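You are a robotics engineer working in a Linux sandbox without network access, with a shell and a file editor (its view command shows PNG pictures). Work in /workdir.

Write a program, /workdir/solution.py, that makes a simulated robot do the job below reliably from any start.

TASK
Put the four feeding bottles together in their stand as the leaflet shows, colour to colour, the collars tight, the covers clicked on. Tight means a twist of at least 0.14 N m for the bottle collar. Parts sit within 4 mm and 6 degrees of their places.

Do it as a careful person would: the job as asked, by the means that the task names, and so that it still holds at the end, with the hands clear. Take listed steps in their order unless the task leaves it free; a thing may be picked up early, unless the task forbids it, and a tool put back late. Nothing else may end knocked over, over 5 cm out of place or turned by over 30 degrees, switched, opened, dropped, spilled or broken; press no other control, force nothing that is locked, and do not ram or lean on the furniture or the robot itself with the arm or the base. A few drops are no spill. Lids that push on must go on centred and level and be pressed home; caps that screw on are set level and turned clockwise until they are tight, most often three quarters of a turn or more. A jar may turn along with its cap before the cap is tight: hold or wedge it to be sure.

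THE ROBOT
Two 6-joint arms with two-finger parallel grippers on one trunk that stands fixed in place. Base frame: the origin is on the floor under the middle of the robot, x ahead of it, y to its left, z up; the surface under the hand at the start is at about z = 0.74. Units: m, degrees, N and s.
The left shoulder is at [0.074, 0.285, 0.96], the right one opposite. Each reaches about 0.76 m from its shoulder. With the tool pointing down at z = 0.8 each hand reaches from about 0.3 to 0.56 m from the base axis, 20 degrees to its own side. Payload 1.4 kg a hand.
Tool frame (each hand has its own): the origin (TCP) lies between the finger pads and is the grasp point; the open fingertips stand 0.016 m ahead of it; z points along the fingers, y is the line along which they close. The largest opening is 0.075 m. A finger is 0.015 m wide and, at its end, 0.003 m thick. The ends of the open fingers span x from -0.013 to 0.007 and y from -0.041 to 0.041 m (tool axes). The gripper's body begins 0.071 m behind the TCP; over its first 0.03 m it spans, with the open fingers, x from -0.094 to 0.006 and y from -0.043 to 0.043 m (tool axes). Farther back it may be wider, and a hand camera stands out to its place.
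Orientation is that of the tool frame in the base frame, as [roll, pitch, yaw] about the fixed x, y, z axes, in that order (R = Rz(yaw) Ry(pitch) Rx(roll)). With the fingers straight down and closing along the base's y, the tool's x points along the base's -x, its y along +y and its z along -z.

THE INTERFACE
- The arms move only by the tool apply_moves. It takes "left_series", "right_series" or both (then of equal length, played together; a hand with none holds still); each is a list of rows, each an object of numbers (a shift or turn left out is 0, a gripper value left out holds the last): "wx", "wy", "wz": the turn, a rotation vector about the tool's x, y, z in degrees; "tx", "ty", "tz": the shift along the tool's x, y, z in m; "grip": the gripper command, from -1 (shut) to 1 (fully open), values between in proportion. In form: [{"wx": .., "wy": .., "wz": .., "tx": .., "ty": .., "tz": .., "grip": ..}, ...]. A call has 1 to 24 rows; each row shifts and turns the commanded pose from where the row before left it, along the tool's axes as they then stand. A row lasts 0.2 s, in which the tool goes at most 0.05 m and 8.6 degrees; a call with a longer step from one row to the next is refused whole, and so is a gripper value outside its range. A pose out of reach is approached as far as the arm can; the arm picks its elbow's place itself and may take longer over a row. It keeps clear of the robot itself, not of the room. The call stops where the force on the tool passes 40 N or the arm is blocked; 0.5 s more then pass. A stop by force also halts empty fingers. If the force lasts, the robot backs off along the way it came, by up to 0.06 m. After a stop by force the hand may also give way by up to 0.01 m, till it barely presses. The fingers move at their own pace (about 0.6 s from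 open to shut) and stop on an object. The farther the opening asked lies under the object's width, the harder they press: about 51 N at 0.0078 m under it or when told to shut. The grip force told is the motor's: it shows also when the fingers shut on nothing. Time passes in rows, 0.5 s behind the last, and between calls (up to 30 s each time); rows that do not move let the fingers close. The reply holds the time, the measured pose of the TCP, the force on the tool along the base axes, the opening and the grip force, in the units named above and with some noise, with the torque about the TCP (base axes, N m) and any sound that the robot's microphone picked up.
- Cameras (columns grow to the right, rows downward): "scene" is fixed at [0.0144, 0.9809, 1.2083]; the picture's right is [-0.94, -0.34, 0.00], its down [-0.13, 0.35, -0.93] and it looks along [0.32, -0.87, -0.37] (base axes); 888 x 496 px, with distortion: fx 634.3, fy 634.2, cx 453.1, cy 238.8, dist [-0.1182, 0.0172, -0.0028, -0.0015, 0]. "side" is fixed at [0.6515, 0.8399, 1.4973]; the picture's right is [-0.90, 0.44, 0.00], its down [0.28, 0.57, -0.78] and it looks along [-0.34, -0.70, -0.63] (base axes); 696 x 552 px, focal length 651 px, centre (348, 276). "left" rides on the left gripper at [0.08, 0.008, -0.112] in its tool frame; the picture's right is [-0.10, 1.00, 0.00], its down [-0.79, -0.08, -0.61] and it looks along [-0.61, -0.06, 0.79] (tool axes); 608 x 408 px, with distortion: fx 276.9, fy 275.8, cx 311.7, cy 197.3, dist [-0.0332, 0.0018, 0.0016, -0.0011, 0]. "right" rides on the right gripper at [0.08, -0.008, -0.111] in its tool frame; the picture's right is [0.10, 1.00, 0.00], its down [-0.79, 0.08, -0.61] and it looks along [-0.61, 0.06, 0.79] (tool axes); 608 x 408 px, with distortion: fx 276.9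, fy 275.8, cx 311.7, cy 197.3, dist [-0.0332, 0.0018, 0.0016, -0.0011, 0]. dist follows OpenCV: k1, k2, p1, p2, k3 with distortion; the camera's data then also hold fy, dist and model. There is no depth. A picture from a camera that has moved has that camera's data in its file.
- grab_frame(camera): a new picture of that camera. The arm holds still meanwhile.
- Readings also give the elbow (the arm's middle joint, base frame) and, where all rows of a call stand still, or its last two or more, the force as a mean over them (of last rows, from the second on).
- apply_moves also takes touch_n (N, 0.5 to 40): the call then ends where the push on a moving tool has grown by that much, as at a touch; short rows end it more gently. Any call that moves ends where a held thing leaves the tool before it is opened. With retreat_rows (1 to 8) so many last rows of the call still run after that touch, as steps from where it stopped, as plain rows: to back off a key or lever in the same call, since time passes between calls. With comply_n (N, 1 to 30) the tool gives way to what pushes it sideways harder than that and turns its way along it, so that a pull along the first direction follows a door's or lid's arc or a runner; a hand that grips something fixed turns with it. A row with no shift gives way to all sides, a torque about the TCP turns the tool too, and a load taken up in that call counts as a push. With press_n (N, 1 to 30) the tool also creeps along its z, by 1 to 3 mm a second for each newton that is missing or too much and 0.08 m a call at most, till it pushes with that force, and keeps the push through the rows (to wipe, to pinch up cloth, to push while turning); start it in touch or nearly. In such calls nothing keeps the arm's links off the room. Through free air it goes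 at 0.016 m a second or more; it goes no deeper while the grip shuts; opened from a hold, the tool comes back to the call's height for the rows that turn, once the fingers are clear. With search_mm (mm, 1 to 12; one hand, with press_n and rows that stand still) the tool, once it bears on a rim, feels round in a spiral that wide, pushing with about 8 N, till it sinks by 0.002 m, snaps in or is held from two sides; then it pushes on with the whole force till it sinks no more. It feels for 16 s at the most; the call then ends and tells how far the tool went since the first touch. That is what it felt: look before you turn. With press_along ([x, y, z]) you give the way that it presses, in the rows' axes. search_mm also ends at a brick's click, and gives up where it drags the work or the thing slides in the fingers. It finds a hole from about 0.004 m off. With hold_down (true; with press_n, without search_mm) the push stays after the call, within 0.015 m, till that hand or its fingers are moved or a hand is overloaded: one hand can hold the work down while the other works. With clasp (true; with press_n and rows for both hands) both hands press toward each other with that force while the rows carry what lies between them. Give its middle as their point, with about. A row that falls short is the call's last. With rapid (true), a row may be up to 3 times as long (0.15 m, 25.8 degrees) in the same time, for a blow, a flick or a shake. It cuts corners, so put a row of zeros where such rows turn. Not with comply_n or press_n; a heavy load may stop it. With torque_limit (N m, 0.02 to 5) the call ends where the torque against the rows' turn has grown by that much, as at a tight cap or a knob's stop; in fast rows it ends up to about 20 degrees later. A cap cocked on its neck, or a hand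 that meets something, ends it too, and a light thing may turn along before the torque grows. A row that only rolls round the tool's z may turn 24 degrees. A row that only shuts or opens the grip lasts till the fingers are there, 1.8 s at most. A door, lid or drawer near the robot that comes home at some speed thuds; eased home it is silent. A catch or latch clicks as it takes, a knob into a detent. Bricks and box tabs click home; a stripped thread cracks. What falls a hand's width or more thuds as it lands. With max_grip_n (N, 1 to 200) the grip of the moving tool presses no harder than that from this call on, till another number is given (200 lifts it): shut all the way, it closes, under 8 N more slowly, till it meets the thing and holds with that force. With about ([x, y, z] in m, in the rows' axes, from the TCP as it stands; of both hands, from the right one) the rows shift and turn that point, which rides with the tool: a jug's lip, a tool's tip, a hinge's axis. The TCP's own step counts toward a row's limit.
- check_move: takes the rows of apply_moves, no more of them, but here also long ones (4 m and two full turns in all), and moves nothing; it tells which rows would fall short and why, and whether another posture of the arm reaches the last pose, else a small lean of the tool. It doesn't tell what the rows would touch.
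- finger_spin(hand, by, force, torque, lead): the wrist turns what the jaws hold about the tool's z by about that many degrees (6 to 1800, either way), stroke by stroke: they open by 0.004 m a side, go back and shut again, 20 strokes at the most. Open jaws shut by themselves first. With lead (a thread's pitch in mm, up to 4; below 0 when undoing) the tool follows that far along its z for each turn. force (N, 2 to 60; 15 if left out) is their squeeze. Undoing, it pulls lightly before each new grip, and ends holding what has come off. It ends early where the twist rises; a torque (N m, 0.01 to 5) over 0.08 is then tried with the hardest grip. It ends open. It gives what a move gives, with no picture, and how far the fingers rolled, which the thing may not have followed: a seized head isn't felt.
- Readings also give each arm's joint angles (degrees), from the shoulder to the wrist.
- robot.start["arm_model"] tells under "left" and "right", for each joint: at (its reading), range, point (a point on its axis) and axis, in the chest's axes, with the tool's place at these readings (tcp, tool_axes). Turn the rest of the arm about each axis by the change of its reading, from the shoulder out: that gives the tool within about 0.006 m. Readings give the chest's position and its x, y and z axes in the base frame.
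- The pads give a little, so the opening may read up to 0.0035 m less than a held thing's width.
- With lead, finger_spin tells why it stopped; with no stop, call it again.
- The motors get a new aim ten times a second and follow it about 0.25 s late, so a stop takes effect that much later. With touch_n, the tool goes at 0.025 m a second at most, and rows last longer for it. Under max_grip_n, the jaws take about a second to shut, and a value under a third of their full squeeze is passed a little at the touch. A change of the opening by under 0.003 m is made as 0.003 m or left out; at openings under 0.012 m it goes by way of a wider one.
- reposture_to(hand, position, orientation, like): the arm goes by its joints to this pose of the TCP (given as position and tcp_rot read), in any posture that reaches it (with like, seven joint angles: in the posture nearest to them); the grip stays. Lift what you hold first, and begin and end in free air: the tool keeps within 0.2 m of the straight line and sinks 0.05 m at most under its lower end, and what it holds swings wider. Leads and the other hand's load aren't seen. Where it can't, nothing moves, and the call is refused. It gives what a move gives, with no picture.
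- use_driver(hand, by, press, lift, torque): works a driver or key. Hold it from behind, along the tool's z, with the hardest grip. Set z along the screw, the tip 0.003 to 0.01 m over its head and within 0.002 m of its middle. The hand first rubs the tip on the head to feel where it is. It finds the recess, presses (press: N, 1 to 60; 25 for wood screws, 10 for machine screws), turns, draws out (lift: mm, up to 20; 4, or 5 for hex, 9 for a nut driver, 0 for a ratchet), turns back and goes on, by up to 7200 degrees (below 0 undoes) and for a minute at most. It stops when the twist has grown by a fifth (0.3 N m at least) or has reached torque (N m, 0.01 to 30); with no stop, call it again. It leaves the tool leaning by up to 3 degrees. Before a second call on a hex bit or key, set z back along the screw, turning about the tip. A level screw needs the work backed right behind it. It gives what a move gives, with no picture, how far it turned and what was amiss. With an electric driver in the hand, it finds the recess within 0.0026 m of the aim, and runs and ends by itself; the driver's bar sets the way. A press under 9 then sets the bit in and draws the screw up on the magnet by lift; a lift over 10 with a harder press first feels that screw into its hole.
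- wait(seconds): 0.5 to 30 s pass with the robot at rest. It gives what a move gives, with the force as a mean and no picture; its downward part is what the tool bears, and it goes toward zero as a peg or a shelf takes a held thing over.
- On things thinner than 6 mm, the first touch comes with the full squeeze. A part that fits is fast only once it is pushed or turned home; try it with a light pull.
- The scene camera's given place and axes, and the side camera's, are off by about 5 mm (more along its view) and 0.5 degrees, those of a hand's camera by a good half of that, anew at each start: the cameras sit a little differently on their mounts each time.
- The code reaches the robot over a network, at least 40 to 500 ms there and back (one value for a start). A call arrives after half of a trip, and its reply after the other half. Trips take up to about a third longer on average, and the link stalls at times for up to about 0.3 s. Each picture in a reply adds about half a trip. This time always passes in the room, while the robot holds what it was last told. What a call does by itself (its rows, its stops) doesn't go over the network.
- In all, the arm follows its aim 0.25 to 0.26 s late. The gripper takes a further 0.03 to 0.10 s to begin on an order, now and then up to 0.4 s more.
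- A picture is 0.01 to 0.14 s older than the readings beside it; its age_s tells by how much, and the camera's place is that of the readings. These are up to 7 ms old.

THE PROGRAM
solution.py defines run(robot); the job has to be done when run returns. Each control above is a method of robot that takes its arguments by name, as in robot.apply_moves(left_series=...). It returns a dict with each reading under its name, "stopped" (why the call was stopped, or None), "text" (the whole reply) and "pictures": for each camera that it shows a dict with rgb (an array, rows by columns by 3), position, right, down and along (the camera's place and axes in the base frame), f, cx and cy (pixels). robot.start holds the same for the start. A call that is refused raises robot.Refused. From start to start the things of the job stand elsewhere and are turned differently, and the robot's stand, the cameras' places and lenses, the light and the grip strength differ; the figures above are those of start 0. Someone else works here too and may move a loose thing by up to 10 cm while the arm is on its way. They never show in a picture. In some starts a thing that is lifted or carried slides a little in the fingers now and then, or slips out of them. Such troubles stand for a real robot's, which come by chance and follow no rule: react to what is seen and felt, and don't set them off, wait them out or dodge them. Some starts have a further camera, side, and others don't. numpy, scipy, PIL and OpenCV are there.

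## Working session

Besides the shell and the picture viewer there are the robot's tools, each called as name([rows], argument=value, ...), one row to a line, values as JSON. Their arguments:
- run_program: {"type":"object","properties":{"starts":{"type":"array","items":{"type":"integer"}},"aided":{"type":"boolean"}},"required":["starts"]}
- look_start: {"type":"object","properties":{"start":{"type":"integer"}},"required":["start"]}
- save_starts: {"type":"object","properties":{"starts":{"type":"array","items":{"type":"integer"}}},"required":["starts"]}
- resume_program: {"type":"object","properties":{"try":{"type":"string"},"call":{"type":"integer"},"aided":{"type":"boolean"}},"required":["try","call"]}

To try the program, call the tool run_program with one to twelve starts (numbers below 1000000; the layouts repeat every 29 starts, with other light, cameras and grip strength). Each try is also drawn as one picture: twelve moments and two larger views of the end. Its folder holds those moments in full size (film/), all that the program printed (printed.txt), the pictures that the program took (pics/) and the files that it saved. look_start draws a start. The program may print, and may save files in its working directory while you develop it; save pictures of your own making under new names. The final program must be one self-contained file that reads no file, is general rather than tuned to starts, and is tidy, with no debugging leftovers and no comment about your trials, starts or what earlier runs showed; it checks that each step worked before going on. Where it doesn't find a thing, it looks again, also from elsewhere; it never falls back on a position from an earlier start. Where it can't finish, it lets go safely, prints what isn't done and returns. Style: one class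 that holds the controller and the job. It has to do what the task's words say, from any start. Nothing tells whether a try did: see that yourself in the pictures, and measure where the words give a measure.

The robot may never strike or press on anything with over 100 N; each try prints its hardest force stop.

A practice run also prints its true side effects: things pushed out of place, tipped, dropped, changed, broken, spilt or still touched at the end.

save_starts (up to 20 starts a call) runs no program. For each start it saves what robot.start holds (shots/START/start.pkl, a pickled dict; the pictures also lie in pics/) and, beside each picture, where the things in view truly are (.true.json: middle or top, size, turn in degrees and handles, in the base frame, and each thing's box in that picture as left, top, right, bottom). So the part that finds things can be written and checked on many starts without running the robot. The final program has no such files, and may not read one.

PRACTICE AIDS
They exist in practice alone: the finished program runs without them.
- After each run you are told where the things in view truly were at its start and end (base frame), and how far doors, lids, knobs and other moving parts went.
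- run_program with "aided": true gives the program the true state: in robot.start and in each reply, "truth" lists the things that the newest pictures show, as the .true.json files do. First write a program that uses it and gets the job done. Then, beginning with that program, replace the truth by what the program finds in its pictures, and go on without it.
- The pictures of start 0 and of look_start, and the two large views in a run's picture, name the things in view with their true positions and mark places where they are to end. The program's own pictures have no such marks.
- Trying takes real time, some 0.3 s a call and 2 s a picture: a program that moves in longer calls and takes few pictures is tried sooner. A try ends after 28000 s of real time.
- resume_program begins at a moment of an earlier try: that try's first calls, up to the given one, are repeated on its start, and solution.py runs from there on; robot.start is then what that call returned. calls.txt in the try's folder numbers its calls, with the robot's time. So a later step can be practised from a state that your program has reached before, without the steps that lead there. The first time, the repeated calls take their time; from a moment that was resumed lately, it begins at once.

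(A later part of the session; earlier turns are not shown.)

```bash
cd /workdir; cat src/c_vis.py; cat tools/castev.py; cat /tmp/rep.py
```

```text
# ---------------------------------------------------------------- pictures

def camera_pose(picture):
    axes = np.stack([picture["right"], picture["down"], picture["along"]], 1)
    return make_pose(np.array(picture["position"]), Rotation.from_matrix(axes).as_matrix())


def make_view(picture, rack_hue):
    """A picture with its lens, and for each paint a map of how well the pixels agree with it."""
    rgb = np.asarray(picture["rgb"], np.float32)
    hue, saturation, value = cv2.split(cv2.cvtColor(cv2.GaussianBlur(rgb, (0, 0), 0.7), cv2.COLOR_RGB2HSV))
    paint = {"white": ramp(saturation, 0.3, 0.17) * ramp(value, 75, 115)}
    for name, hue0, hue1, sat0, sat1, chroma, bright in PAINTS:
        if name == "pale blue":  # a blue cast brings the rack's hue up to that of the vents
            hue0 += float(np.clip(rack_hue - 178, 0, 16))
        agreement = (ramp(hue, hue0 - 3, hue0 + 3) * ramp(hue, hue1 + 3, hue1 - 3)
                     * ramp(saturation, sat0 * 0.8, sat0 * 1.2) * ramp(saturation, sat1 * 1.15, sat1 * 0.85)
                     * ramp(saturation * value, chroma * 0.7, chroma * 1.3)
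                     * ramp(value, bright * 0.8 - 1, bright * 1.2))
        paint[name] = np.maximum(agreement, paint.get(name, 0))
    return Record(rgb=rgb, paint=paint, size=np.array(rgb.shape[1::-1]), pose=camera_pose(picture),
                  focal=np.array([picture["f"], picture.get("fy", picture["f"])]),
                  centre=np.array([picture["cx"], picture["cy"]]) - 0.5,
                  lens=np.array(picture.get("dist", [0] * 5), float))


def project(view, points):
    local = (points - view.pose[:3, 3]) @ view.pose[:3, :3]
    x, y = np.moveaxis(np.clip(local[..., :2] / np.maximum(local[..., 2:], 1e-3), -2, 2), -1, 0)
    k1, k2, p1, p2, k3 = view.lens
    r2 = np.minimum(x * x + y * y, 2.5)
    gain = 1 + r2 * (k1 + r2 * (k2 + r2 * k3))
    return view.centre + view.focal * np.stack([x * gain + 2 * p1 * x * y + p2 * (r2 + 2 * x * x),
                                                y * gain + p1 * (r2 + 2 * y * y) + 2 * p2 * x * y], -1)


def pixel_slopes(view, points):
    """How the points' pixels change as the points move."""
    steps = project(view, points[..., None, :] + 1e-5 * np.eye(3)) - project(view, points)[..., None, :]
    return np.swapaxes(steps, -1, -2) / 1e-5


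def rays(view, pixels):
    flat = ((np.reshape(pixels, (-1, 1, 2)) - view.centre) / view.focal).astype(float)
    flat = cv2.undistortPoints(flat, np.eye(3), view.lens)[:, 0]
    return unit(np.c_[flat, np.ones(len(flat))]) @ view.pose[:3, :3].T


def at_height(view, pixel, height):
    """The point of that height which a pixel shows."""
    eye, ray = view.pose[:3, 3], rays(view, pixel)[0]
    return eye + ray * (height - eye[2]) / min(ray[2], -0.05)


def sample(image, pixels):
    pixels = np.asarray(pixels, np.float32)
    return cv2.remap(image, pixels[..., 0], pixels[..., 1], cv2.INTER_LINEAR, borderMode=cv2.BORDER_REPLICATE)


def ray_hits(kind, foot, axis, eye, directions):
    """How far along each ray a part's surface lies; infinite where the ray misses it."""
    profile = PROFILES[kind]
    (r0, h0), (r1, h1) = profile[:-1].T, profile[1:].T + [[0], [1e-6]]
    height, climb = (eye - foot) @ axis, (directions @ axis)[:, None] + 1e-9
    origin, sideways = eye - foot - height * axis, directions - climb * axis
    a, b = (sideways ** 2).sum(1)[:, None], (sideways @ origin)[:, None]
    start, span = (h0 - height) / climb, (h1 - h0) / climb
    square = a * span ** 2 - (r1 - r0) ** 2 + 1e-18
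    linear = (a * start + b) * span - r0 * (r1 - r0)
    root = linear ** 2 - square * (a * start ** 2 + 2 * b * start + origin @ origin - r0 ** 2)
    share = (np.multiply.outer([-1, 1], np.sqrt(np.maximum(root, 0))) - linear) / square
    distance = start + share * span
    return np.where((root >= 0) & (share >= 0) & (share <= 1) & (distance > 0), distance, np.inf).min((0, 2))


def subset(record, keep):
    return Record(**{name: values[keep] for name, values in vars(record).items()})


def outline(view, kind, foot, axis, spacing=3.0):
    """Points along a part's outline and circles as the view would show them, with outward normals."""
    profile, axes, eye = PROFILES[kind], axes_round(axis), view.pose[:3, 3]
    local = (eye - foot) @ axes
    step = spacing * max(0.08, norm(local - profile[-1, 1] * UP / 2)) / view.focal[0]
    rows = []
    for radius, height, mark in [(*corner, RIM) for corner in profile[1:-1]] + CIRCLES.get(kind, []):
        angles = np.arange(0, 2 * np.pi, min(step / radius, 0.8))
        rows.append(np.c_[angles, np.tile([radius, height, 0, 0, mark], (len(angles), 1))])
    for low, high in zip(profile[1:-2], profile[2:-1]):
        slope = high - low
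        grazing = (low[0] * slope[1] - (low[1] - local[2]) * slope[0]) / (slope[1] * norm(local[:2]) + 1e-12)
        if abs(grazing) < 1:
            count = max(1, int(norm(slope) / step))
            along = low + np.outer((np.arange(count) + 0.5) / count, slope)
            for angle in np.arctan2(local[1], local[0]) + np.arccos(grazing) * np.array([-1, 1]):
                rows.append(np.c_[np.full(count, angle), along, np.tile([*slope, RIM], (count, 1))])
    angle, radius, height, widen, rise, mark = np.concatenate(rows).T[..., None]
    radial = heading(angle[:, 0]) @ axes.T
    points = foot + radius * radial + height * axis
    tangent = np.where(rise > 0, widen * radial + rise * axis, np.cross(axis, radial))
    ray, distance = unit(points - eye), norm(points - eye)
    normal = unit(np.cross(tangent, ray))
    one, other = (ray_hits(kind, foot, axis, eye, unit(ray + sign * 0.15 / view.focal[0] * normal))
                  for sign in (1, -1))
    outward = np.select([mark == HOLE, mark == LABEL_FOOT], [-radial, -axis], axis)
    mark = mark[:, 0]
    normal *= np.where(mark == RIM, np.where(np.isinf(one), 1, -1), np.sign((normal * outward).sum(1)))[:, None]
    facing = np.abs(np.maximum(one, other) - distance) < 0.002
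    shown = np.where(mark == RIM, np.isinf(one) != np.isinf(other), facing)
    slopes = pixel_slopes(view, points)
    across = unit(np.einsum("nij,nj->ni", slopes, tangent)[:, ::-1] * [1, -1])
    across *= np.sign(np.einsum("ni,nij,nj->n", across, slopes, normal))[:, None]
    painted = np.full(len(points), True)
    if kind == "bottle":
        inner = unit(ray - 2 / view.focal[0] * normal)
        height = local[2] + np.minimum(ray_hits(kind, foot, axis, eye, inner), 9) * (inner @ axis)
        painted = (LABEL[0] < height) & (height < LABEL[1])
    line = Record(points=points, pixels=project(view, points), across=across, mark=mark, distance=distance,
                  slopes=np.einsum("ni,nij->nj", across, slopes), painted=painted)
    return subset(line, shown & (painted | (mark == RIM)) & (ray @ view.pose[:3, 2] > 0.3))


def in_sight(view, pixels):
    """Which pixels lie in the picture and are not covered by the hand."""
    inside = ((pixels > 3) & (pixels < view.size - 4)).all(-1)
    column, row = np.moveaxis(np.clip(pixels, 0, view.size - 1).astype(int), -1, 0)
    return inside & ~view.covered[row, column]


def find_edges(view, line, colour, reach, lenient=False):
    """Searches across an outline for the edge of that paint: offsets in pixels and their weights.

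    Lenient, it also takes a plain contrast, as shade or sheen may hide the paint on either side.
    """
    steps = np.arange(-reach - 3, reach + 3.01, 0.5)
    pixels = line.pixels[:, None] + steps[:, None] * line.across[:, None]
    paint, rgb = sample(view.paint[colour], pixels), sample(view.rgb, pixels)
    if not line.painted.all():
        paint[~line.painted] = sample(view.paint["white"], pixels[~line.painted])
    lit = paint * rgb.max(2)
    lit = np.minimum(1, 1.5 * (lit / (lit.max(1, keepdims=True) + 10)) ** 2)
    paint = np.where((line.mark == HOLE)[:, None], lit, paint)
    count, rows = len(steps) - 12, np.arange(len(pixels))

    def beside(values, side):
        return sum(values[:, 6 + side * k:6 + side * k + count] for k in range(2, 6)) / 4

    fall = beside(paint, -1) - beside(paint, 1)
    if lenient:
        contrast = norm(beside(rgb, -1) - beside(rgb, 1))
        fall = np.maximum(fall, (0.6 + 0.2 * beside(paint, -1)) * contrast / (contrast + 25))
    rough = (fall * (1 - 0.3 * (steps[6:-6] / reach) ** 2)).argmax(1) + 6
    change = (rgb[rows, rough - 4] + rgb[rows, rough - 5] - rgb[rows, rough + 4] - rgb[rows, rough + 5]) / 2
    level = np.einsum("nsc,nc->ns", rgb, unit(change))
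    drop = np.pad(level[:, :-4] + level[:, 1:-3] - level[:, 3:-1] - level[:, 4:], ((0, 0), (2, 2)))
    peak = rough - 3 + drop[rows[:, None], rough[:, None] + np.arange(-3, 4)].argmax(1)
    before, top, after = (drop[rows, peak + k] for k in (-1, 0, 1))
    offset = steps[peak] + 0.25 * np.clip((before - after) / np.minimum(before - 2 * top + after, -1e-6), -1, 1)
    offset += 0.4 * (change.sum(1) < 0)  # a bright background bleeds into the part
    found = (fall[rows, rough - 6] > 0.35) & (norm(change) > 18) & (top >= np.maximum(before, after))
    return offset, found * np.clip(norm(change) / 60, 0, 1)


def best_shift(paint, line, window):
    """The shift, up to a window of pixels, at which an outline best encloses paint, and how well it does."""
    line = subset(line, line.painted & (line.mark != HOLE))
    line = subset(line, slice(None, None, len(line.mark) // 60 + 1))
    size = 2 * window + 1
    total = np.zeros((size, size), np.float32)
    for sign in (1, -1):
        for pixel in line.pixels - sign * 2 * line.across:
            total += sign * cv2.getRectSubPix(paint, (size, size), tuple(pixel))
    row, column = np.unravel_index(total.argmax(), total.shape)
    return np.array([column, row]) - window, total.max() / max(len(line.mark), 8)
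"""castev.py variant runs... : how well the parts match in the logged pictures"""
import sys;sys.path.insert(0,'/workdir/tools')
from why import *
import job
cv2.setNumThreads(1)
CAST=pickle.load(open('/tmp/cast.pkl','rb'));orig=job.make_view;P0=list(job.PAINTS)
grid=np.stack(np.meshgrid(np.arange(.22,.62,.01),np.arange(-.55,.55,.01),TABLE,indexing='ij'),-1)[:,:,0]
def variant(name,d,cam):
    tab=np.median(CAST[d,cam][:,:3],0)
    job.PAINTS[:]=P0;off=0
    if name=='D':
        h=cv2.cvtColor(np.float32(tab)[None,None],cv2.COLOR_RGB2HSV)[0,0,0];h=h-360*(h>180)
        job.PAINTS[4]=('yellow',33+float(np.clip(h-26,0,8)),*P0[4][2:])
    if name[0]=='B':
        off=tab[1]*np.exp({'B':[.27,0,-.30],'B2':[.27,0,-.25],'B3':[.29,0,-.25]}[name])-tab
    job.make_view=lambda pic,rh:orig({**pic,'rgb':np.maximum(pic['rgb']+np.float32(off),0)},rh)
for d in sys.argv[2:]:
    run,s=d.split('_start');J=load(run,int(s))
    out={v:[] for v in sys.argv[1].split(',')}
    for f in sorted(glob.glob(f'/workdir/runs/{d}/d/*.pkl'))[10::2]:
        p=pickle.load(open(f,'rb'))
        if not p['job']: continue
        for v in out:
            variant(v,d,p['cam']);J.unpack(p['job']);J.reply=p['r']
            if v[0]=='B':
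                for a in J.arms.values(): a.rack_hue=min(getattr(a,'rack_hue',0),getattr(J,'x',180))
            view=J.open_view(p['cam'],p['pic']);J.track(view)
            px=project(view,grid);ok=in_sight(view,px)&(unit(grid-view.pose[:3,3])@view.pose[:3,2]>.5)
            fp={k:float((sample(m,px)[ok]>.5).mean()) if ok.sum()>200 else np.nan for k,m in view.paint.items()}
            out[v].append((f[-7:-4],fp,{J.nm(q):(q.match,q.share,q.shown,bool(q.hand)) for q in J.parts if q.known and q.shown>25 and q.share>.4}))
    pickle.dump(out,open(f'/tmp/castev_{d}_{sys.argv[1]}.pkl','wb'));print(d,flush=True)
import pickle,glob,sys,numpy as np
for f in sorted(glob.glob('/tmp/castev_*_%s.pkl'%sys.argv[1])):
    o=pickle.load(open(f,'rb'));print(f[12:24])
    for v,rows in o.items():
        G={}
        for _,fp,m in rows:
            for n,(a,*r) in m.items():
                k='teat' if n[:4]=='teat' else 'vent' if n[:4]=='vent' else n[-1]
                G.setdefault(k+('H' if r[2] and k in('teat','y','vent') else ''),[]).append(a)
        print('  %-3s'%v,' '.join('%s %.0f/%d'%(k,100*np.mean(a),(np.array(a)<.6).sum()) for k,a in sorted(G.items())),' fp',*['%s %.1f'%(k[0],100*np.nanpercentile([r[1][k] for r in rows],90)) for k in ('yellow','pink','pale blue')])
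```

```bash
cd /workdir; cat src/d_see.py
```

```text
def finger_corners(gap, side):
    """Corners of the cuts through one finger, in the tool frame."""
    return np.array([[x, side * (gap / 2 + y), z] for z, *span, thick in FINGER for x in span for y in (0, thick)])


def resting_height(kind, axis):
    """How high a part's foot lies over the surface that it rests on."""
    return (PROFILES[kind] @ [norm(axis[:2]), -axis[2]]).max()


class BottleJob:
    """The controller and the job."""

    def __init__(self, robot):
        self.robot, self.reply = robot, robot.start
        self.parts, self.posts, self.eyes = [], [], []
        self.surveyed, self.stand_lost, self.work_area, self.heard, self.knocks = False, False, None, "", 0
        self.boxes = {"robot": (make_pose([0, 0, 0.8], np.eye(3)), np.array([0.17, 0.44, 0.062]))}
        self.random = np.random.default_rng(0)
        self.state = np.zeros(2 * ARM_SIZE + 6 * 4 * len(PROFILES))
        self.cov = np.diag(np.r_[ARM_SPREAD, ARM_SPREAD, 0 * self.state[2 * ARM_SIZE:]] ** 2)
        self.arms = {}
        for k, hand in enumerate(SIDE):
            index = np.arange(k * ARM_SIZE, (k + 1) * ARM_SIZE)
            tool = shifted(read_pose(self.reply, hand), arm_base(hand))
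            self.arms[hand] = Record(index=index, state=self.state[index[0]:index[-1] + 1], held=None,
                                     mount=np.linalg.inv(tool) @ camera_pose(self.reply["pictures"][hand]),
                                     aim=read_pose(self.reply, hand), q=self.joints(hand), lag=np.zeros(6),
                                     looked_from=self.joints(hand), rack_hue=0)
        for kind in PROFILES:
            for colour in COLOURS:
                at = 2 * ARM_SIZE + 6 * len(self.parts)
                self.parts.append(Record(
                    kind=kind, paint={"vent": "pale blue", "teat": "yellow"}.get(kind, colour),
                    index=np.arange(at, at + 6), foot=self.state[at:at + 3], axis=self.state[at + 3:at + 6],
                    known=False, lost=True, hand=None, ring=None, fitted=False, done=False, setbacks=0,
                    failed=[], sightings=0, match=0.0, share=0.0, filled=0.0))
        self.rings = self.parts[:4]

    # ------------------------------------------------------------ where things are

    def joints(self, hand):
        return inverse(read_pose(self.reply, hand))

    def tool(self, hand):
        return true_arm(hand, self.arms[hand].state, self.joints(hand))[1]

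    def solve(self, hand, pose):
        return joints_for(hand, self.arms[hand].state, pose)

    def gap(self, hand):
        return self.reply[hand + "_finger_gap"]

    def where(self, part, tool=None):
        """A part's foot and axis in the base frame; those of a held part are kept in the tool frame."""
        if part.hand is None:
            return part.foot.copy(), part.axis.copy()
        tool = self.tool(part.hand) if tool is None else tool
        return tool[:3, :3] @ part.foot + tool[:3, 3], tool[:3, :3] @ part.axis

    def in_stand(self, part):
        return part.fitted or self.surveyed and part.kind == "ring"

    def stack(self, ring):
        """The parts that sit in a ring, from the bottle up."""
        return [part for part in self.parts if part.ring is ring and part.fitted]

    def set_part(self, part, foot, axis, spread, lean):
        """Starts a part's estimate afresh, with these spreads of its position and of its axis."""
        part.foot[:], part.axis[:] = foot, unit(axis)
        self.cov[part.index], self.cov[:, part.index] = 0, 0
        self.doubt([part], spread, lean)

    def tie(self, part, base, height, spread, lean):
        """Starts a part's estimate afresh on the axis of another part, at a height above that one's foot."""
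        link = np.eye(6) + height * np.eye(6, k=3)
        self.state[part.index] = link @ self.state[base.index]
        self.cov[part.index] = link @ self.cov[base.index]
        self.cov[:, part.index] = self.cov[:, base.index] @ link.T
        self.doubt([part], spread, lean, part.foot + HANDLING[part.kind].rim * part.axis)

    def doubt(self, parts, spread, lean, pivot=None):
        """Allows for a common shift of these parts, and a turn about a pivot or the first one's foot."""
        moves, pivot = np.zeros((6, len(self.state))), parts[0].foot if pivot is None else pivot
        lean = np.reshape(lean, (-1, 1))
        for part in parts:
            moves[:3, part.index[:3]] = np.eye(3) * spread
            moves[3:, part.index[:3]] = np.cross(np.eye(3), part.foot - pivot) * lean
            moves[3:, part.index[3:]] = np.cross(np.eye(3), part.axis) * lean
        self.cov += moves.T @ moves

    # ------------------------------------------------------------ seeing

    def look(self, hand):
        """Takes a picture with a hand's camera and brings the estimates up to date with it."""
        view = self.open_view(hand, self.robot.grab_frame(camera=hand)["pictures"][hand])
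        self.eyes.append(view.pose[:3, 3])
        self.track(view)
        self.discover(view)
        return view

    def open_view(self, hand, picture):
        arm = self.arms[hand]
        view = make_view(picture, arm.rack_hue)
        view.hand, view.q = hand, inverse(shifted(view.pose @ np.linalg.inv(arm.mount), -arm_base(hand)))
        keep = np.exp(-norm(view.q - arm.looked_from) / (30 * DEG))
        drift, arm.looked_from = arm.index[DRIFT], view.q
        self.state[drift] *= keep
        self.cov[drift] *= keep
        self.cov[:, drift] *= keep
        self.cov[drift, drift] += (1.03 - keep ** 2) * ARM_SPREAD[DRIFT] ** 2
        self.aim(view)
        nudged = self.camera(hand, arm.state + 1e-5 * np.eye(ARM_SIZE), view.q)[1] @ np.linalg.inv(view.pose)
        view.twists = np.c_[nudged[:, :3, 3], rotation_vector(nudged[:, :3, :3])].T / 1e-5
        covered = np.zeros(view.rgb.shape[:2], np.uint8)
        body = np.array([[x, y, z] for x in (-0.094, 0.008) for y in (-0.07, 0.07) for z in (-0.09, -0.064)])
        for corners in [finger_corners(self.gap(hand), side) for side in (1, -1)] + [body]:
            pixels = project(view, carry(view.tool, corners)).astype(np.int32)
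            cv2.fillConvexPoly(covered, cv2.convexHull(pixels), 1)
        margin = int(7 + 3000 * np.sqrt(np.diag(self.cov)[arm.index[MOUNT_SHIFT]].max()))
        view.covered = cv2.dilate(covered, np.ones((margin, margin))) > 0
        return view

    def camera(self, hand, state, q):
        tool = true_arm(hand, state, q)[1]
        return tool, tool @ self.arms[hand].mount @ make_pose(state[..., MOUNT_SHIFT],
                                                              rotation(state[..., MOUNT_TURN]))

    def aim(self, view):
        view.tool, view.pose = self.camera(view.hand, self.arms[view.hand].state, view.q)

    def seen_at(self, view, part):
        return self.where(part, view.tool if part.hand == view.hand else None)

    def middle(self, view, part):
        foot, axis = self.seen_at(view, part)
        return foot + axis * PROFILES[part.kind][-1, 1] / 2

    def visible_outline(self, view, part):
        """The share of a part's outline that nothing hides, and that shows against another paint."""
        line = outline(view, part.kind, *self.seen_at(view, part))
        whole, eye = len(line.mark), view.pose[:3, 3]
        if part.hand and part.kind in SQUASH:
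            across, middle = view.tool[:3, 1], self.middle(view, part)
            line.points -= SQUASH[part.kind] * np.outer((line.points - middle) @ across, across)
            line.pixels = project(view, line.points)
        line = subset(line, in_sight(view, line.pixels))
        for other in self.parts:
            if other.index is part.index or other.lost or not len(line.mark):
                continue
            towards = self.middle(view, other) - eye
            size = norm(PROFILES[other.kind] - [0, PROFILES[other.kind][-1, 1] / 2]).max()
            if norm(np.cross(unit(line.points - eye), towards)).min() > size + 0.004:
                continue
            within, beyond = (ray_hits(other.kind, *self.seen_at(view, other), eye,
                                       rays(view, line.pixels + shift * line.across)) for shift in (-2, 2.5))
            alike = other.paint == part.paint and other.kind != "bottle"
            hidden = (within < line.distance - 0.002) | (beyond < line.distance - 0.012)
            line = subset(line, ~hidden & ~(alike & np.isfinite(beyond) & (line.mark == RIM)))
        return line, len(line.mark) / max(whole, 1)

    def sensitivity(self, view, part, points, slopes):
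        """How picture measures with these slopes at points of a part change with the state."""
        rows = np.zeros((len(points), len(self.state)))
        arm, (foot, axis) = self.arms[view.hand], self.seen_at(view, part)
        rows[:, arm.index] = -np.c_[slopes, np.cross(points, slopes)] @ view.twists
        frame = np.eye(3)
        if part.hand:
            rows[:, arm.index[:MOUNT_SHIFT.start]] = 0
            frame = view.tool[:3, :3]
        rows[:, part.index] = np.c_[slopes @ frame, np.cross(np.cross(points - foot, slopes), axis) @ frame]
        return rows

    def centre_on(self, view, parts):
        """Shifts the estimates till the parts' outlines lie on their paint, as a start for the edge fit."""
        cov = self.cov.copy()

        def forecast(part):
            point = self.middle(view, part)
            rows = self.sensitivity(view, part, np.array([point, point]), pixel_slopes(view, point))
            return project(view, point), rows, rows @ cov @ rows.T + 1.2 ** 2 * np.eye(2)

        for _ in range(3):
            matches = []
            for part in parts:
                pixel, _, spread = forecast(part)
                window = int(min(50, 3.5 * np.sqrt(np.linalg.eigvalsh(spread)[1])))
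                if window > 5 and (window < 20 or part.kind not in ("vent", "teat")):
                    line = self.visible_outline(view, part)[0]
                    shift, score = best_shift(view.paint[part.paint], line, window)
                    if score > 0.45 and line.painted.sum() > 14:
                        matches.append((score, part, pixel + shift))
            for _, part, found in sorted(matches, key=lambda match: -match[0]):
                pixel, rows, spread = forecast(part)
                if (found - pixel) @ np.linalg.solve(spread, found - pixel) < 20:
                    gain = cov @ rows.T @ np.linalg.inv(spread)
                    self.state += gain @ (found - pixel)
                    cov -= gain @ rows @ cov
                    self.aim(view)
            if not matches:
                break

    def fit_edges(self, view, parts, prior, cov, reaches):
        """An iterated Kalman update from the parts' edges. Returns the new covariance."""
        posterior = cov
        for reach in reaches:
            size = len(prior)
            normal = np.zeros((size + 1, size + 1))
            for part in parts:
                line, part.share = self.visible_outline(view, part)
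                part.shown, part.match, part.support = line.painted.sum(), 0.0, 0
                if part.shown < 8:
                    continue
                # A cover's sides mirror what is round them, so its paint ends less sharply.
                blur = max(1, 0.001 * (part.kind == "cover") * view.focal[0] / line.distance.mean())
                sheen = part.kind == "collar" and not part.fitted and line.distance.mean() < 0.22
                offset, weight = find_edges(view, line, part.paint, round(reach * blur), sheen or bool(part.hand))
                offset /= blur
                close = (weight > 0) & (np.abs(offset) < max(reach - 1, 1.2))
                part.match = close[line.painted].mean()
                part.support = close.sum() - 2 * (~close & line.painted).sum()
                if part.match < 0.45:
                    continue
                weight *= np.where(line.painted, 1, 0.4) / (1 + (offset / (0.4 * reach)) ** 2)
                weight *= min(1, 25 / weight.sum()) / 0.45 ** 2
                rows = self.sensitivity(view, part, line.points, line.slopes) / blur
                rows = np.c_[rows, offset + rows @ (self.state - prior)]
                swell = 0.25 ** 2 + (0.00015 * view.focal[0] / line.distance.mean()) ** 2
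                common = weight @ rows  # a swelling of the whole outline tells nothing
                normal += (rows.T * weight) @ rows - np.outer(common, common) / (weight.sum() + 1 / swell)
            posterior = np.linalg.solve(np.eye(size) + cov @ normal[:size, :size], cov)
            self.state[:] = prior + posterior @ normal[:size, size]
            for part in self.parts:
                part.axis[:] = unit(part.axis)
            self.aim(view)
        return (posterior + posterior.T) / 2

    def paint_within(self, view, part):
        """The share of a part's picture that has its paint."""
        centre = project(view, self.middle(view, part))
        pixels = centre + (self.visible_outline(view, part)[0].pixels - centre) * np.reshape([0.1, 0.4, 0.7], (3, 1, 1))
        return sample(view.paint[part.paint], pixels).mean()

    def track(self, view):
        parts = []
        for part in self.parts:
            part.match, part.shown, part.share, part.filled = 0.0, 0, 0.0, 0.0
            if part.known and part.hand in (None, view.hand):
                local = (self.middle(view, part) - view.pose[:3, 3]) @ view.pose[:3, :3]
                if norm(local) < 0.62 and local[2] > 0.5 * norm(local):
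                    parts.append(part)
        prior = self.state.copy()
        self.centre_on(view, parts)
        self.cov = self.fit_edges(view, parts, prior, self.cov, (4, 3, 2, 2))
        for part in parts:
            if part.kind == "cover" and part.shown >= 8:  # its glossy outline may mirror other colours
                part.filled = self.paint_within(view, part)
            if part.match > 0.6 and part.share > 0.3:
                part.lost, part.sightings = False, part.sightings + 1
            elif part.match < 0.3 and part.share > 0.6 and part.shown > 25:
                part.lost |= not (part.hand or self.in_stand(part))
            if not (part.hand or part.fitted) and any(
                    other is not part and other.kind == part.kind and not other.lost and not other.hand
                    and norm(self.middle(view, other) - self.middle(view, part)) < 0.008 for other in parts):
                part.known, part.lost = False, True  # one thing has been taken for two
        matches = [part.match for part in parts if self.in_stand(part) and part.share > 0.4 and part.shown > 25]
        if len(matches) > 1:
            self.stand_lost = np.median(matches) < (0.6 if self.stand_lost else 0.25)

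    def unexplained_blobs(self, view, paint):
        """Patches of a paint over the table that belong to no known part."""
        mask = ((view.paint[paint] > 0.5) & ~view.covered).astype(np.uint8)
        for part in self.parts:
            if not part.lost and (part.paint == paint or part.kind == "bottle"):
                pixels = outline(view, part.kind, *self.seen_at(view, part)).pixels
                if len(pixels) > 2 and part.kind == "vent":
                    for pixel in pixels:
                        cv2.circle(mask, tuple(pixel.astype(int)), 3, 0, -1)
                    foot, axis = self.seen_at(view, part)
                    for radius, height in PROFILES["vent"][1:5]:
                        point = foot + height * axis
                        size = int(radius * view.focal[0] / norm(point - view.pose[:3, 3]))
                        cv2.circle(mask, tuple(project(view, point).astype(int)), size, 0, -1)
                elif len(pixels) > 2 and part.paint == paint:
                    hull = cv2.convexHull(pixels.astype(np.int32))
                    cv2.fillConvexPoly(mask, hull, 0)
                    cv2.polylines(mask, [hull], True, 0, 5)
        _, _, stats, centres = cv2.connectedComponentsWithStats(mask)
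        for (*_, width, height, area), centre in sorted(zip(stats[1:], centres[1:]),
                                                        key=lambda blob: norm(blob[1] - view.centre)):
            point = at_height(view, centre, TABLE + 0.02)
            distance = norm(point - view.pose[:3, 3])
            above = np.array([at_height(view, centre, TABLE + height) for height in (0.09, 0.14, 0.19)])
            printed = "leaflet" in self.boxes and from_box(above, *self.boxes["leaflet"]).min() < 0
            if (area * (distance / view.focal[0]) ** 2 > 0.018 ** 2 and area > 40 and distance < 0.58
                    and 0.1 < point[0] < 0.95 and abs(point[1]) < 0.9 and not printed):
                yield centre, max(width, height), mask

    def discover(self, view):
        """Searches a view for the parts whose place is not known."""
        for paint in dict.fromkeys(part.paint for part in self.parts):
            for _ in range(3):
                missing = [part for part in self.parts if part.paint == paint and part.lost]
                if not missing or not any(self.identify(view, missing, *blob)
                                          for blob in self.unexplained_blobs(view, paint)):
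                    break

    def best_fit(self, view, guesses, spreads):
        """Fits the likeliest of some guesses at a part to the picture's edges. Returns the best, if any fits."""
        saved, tried, best = self.state.copy(), [], None
        for guess in sorted(guesses, key=lambda guess: -guess.score):
            if guess.score < 0.3 or len(tried) >= 4 + len(guesses) // 60 and abs(guess.axis[2]) < 0.999:
                continue
            if any(other.kind == guess.kind and norm(other.foot - guess.foot) < 0.008
                   and angle_between(other.axis, guess.axis) < 20 * DEG for other in tried):
                continue
            tried.append(guess)
            probe = Record(**{**vars(guess.part), "kind": guess.kind})
            probe.foot[:], probe.axis[:] = guess.foot, guess.axis
            cov = np.zeros_like(self.cov)
            cov[probe.index, probe.index] = np.square(spreads(guess.axis))
            self.fit_edges(view, [probe], self.state.copy(), cov, (4, 3, 2, 2))
            if probe.match > 0.5 and probe.support > (best.support if best else -np.inf):
                best = Record(**{**vars(probe), "foot": probe.foot.copy(), "axis": probe.axis.copy()})
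            self.state[:] = saved
        return best

    def identify(self, view, missing, centre, size, mask):
        """Tries the shapes of their paint on a blob, and takes the best one if it is one of these parts."""
        image = view.paint[missing[0].paint] * cv2.dilate(mask, np.ones((3, 3)))

        def guesses(kind, axes, lift=0.0):
            """The shape with each of these axes, moved over the table to where it best covers the blob."""
            for axis in axes:
                offset = axis * PAINTED_MIDDLE[kind]
                height = TABLE + lift + (kind != "ring") * resting_height(kind, axis) + offset[2]
                middle = at_height(view, centre, height)
                for window in (min(40, size // 2 + 2), 10):
                    shift, score = best_shift(image, outline(view, kind, middle - offset, axis), window)
                    middle = at_height(view, project(view, middle) + shift, height)
                    if score < 0.25 or norm(shift) < 4:
                        break
                yield Record(part=missing[0], kind=kind, foot=middle - offset, axis=axis, score=score)

        def resting(axis):
            return np.r_[0.01, 0.01, np.array([0.003, 0.15, 0.15, 0.05]) * (abs(axis[2]) < 0.9)]

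        def propped(_):
            return np.r_[np.full(3, 0.015), np.full(3, 0.15)]

        wanted = dict.fromkeys(part.kind for part in missing if self.surveyed and part.kind != "ring")
        kinds = dict.fromkeys(part.kind for part in self.parts if part.paint == missing[0].paint)
        spreads = resting
        best = self.best_fit(view, [guess for kind in kinds for guess in guesses(
            kind, axes_at(RESTING_TILTS[kind][:None if kind in wanted else 1]))], spreads)
        if wanted and not (best and best.match > 0.85):  # it may lean on something or lie on it
            aloft = at_height(view, centre, TABLE + 0.14)
            lifts = [0.0, 0.025] + [0.125] * any(norm((ring.foot - aloft)[:2]) < 0.04 for ring in self.rings)
            other = self.best_fit(view, [guess for kind in wanted for lift in lifts
                                         for guess in guesses(kind, axes_at(range(0, 181, 15)), lift)], propped)
            if other and (not best or other.support > best.support + 0.3 * best.shown):
                best, spreads = other, propped
        choices = [part for part in missing if best and part.kind == best.kind]
        if not choices or best.match < 0.72 or best.share < 0.6 or best.support < 12:
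            return False
        part = min(choices, key=lambda choice: norm(choice.foot - best.foot))
        part.known, part.lost, part.sightings = True, False, -2 if spreads is propped else -self.surveyed
        self.set_part(part, best.foot, best.axis, [0.05, 0.05, spreads(best.axis)[2] + 0.0001],
                      spreads(best.axis)[:2:-1])
        self.cov = self.fit_edges(view, [part], self.state.copy(), self.cov, (2, 2))
        return True

    def find_in_fingers(self, view, part, swing):
        """Searches a view for a held part that may have slid, or swung by so many degrees, and takes a better fit."""
        guesses, down = [], unit(-view.tool[2, :3] * [1, 0, 1])
        for rot in turn(1, np.arange(-swing, swing + 1, 8) * DEG):
            for slide in np.arange(-0.006, 0.025, 0.003):
                guess = Record(part=part, kind=part.kind, index=part.index, hand=part.hand, paint=part.paint,
                               foot=PINCH + rot @ (part.foot - PINCH) + slide * down, axis=rot @ part.axis)
                guess.score = best_shift(view.paint[part.paint], self.visible_outline(view, guess)[0], 2)[1]
                guesses.append(guess)
        lean = 0.07 if swing else 0.015
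        best = self.best_fit(view, guesses, lambda _: [0.002, 0.001, 0.002, lean, 0.01, lean])
        if best and best.match > max(part.match + 0.15, 0.5 + swing / 150) and best.share > 0.6 * part.share:
            self.set_part(part, best.foot, best.axis, [0.0015, 0.001, 0.0015], [0.01, lean / 2, 0.01])
            self.cov = self.fit_edges(view, [part], self.state.copy(), self.cov, (2, 2))
```

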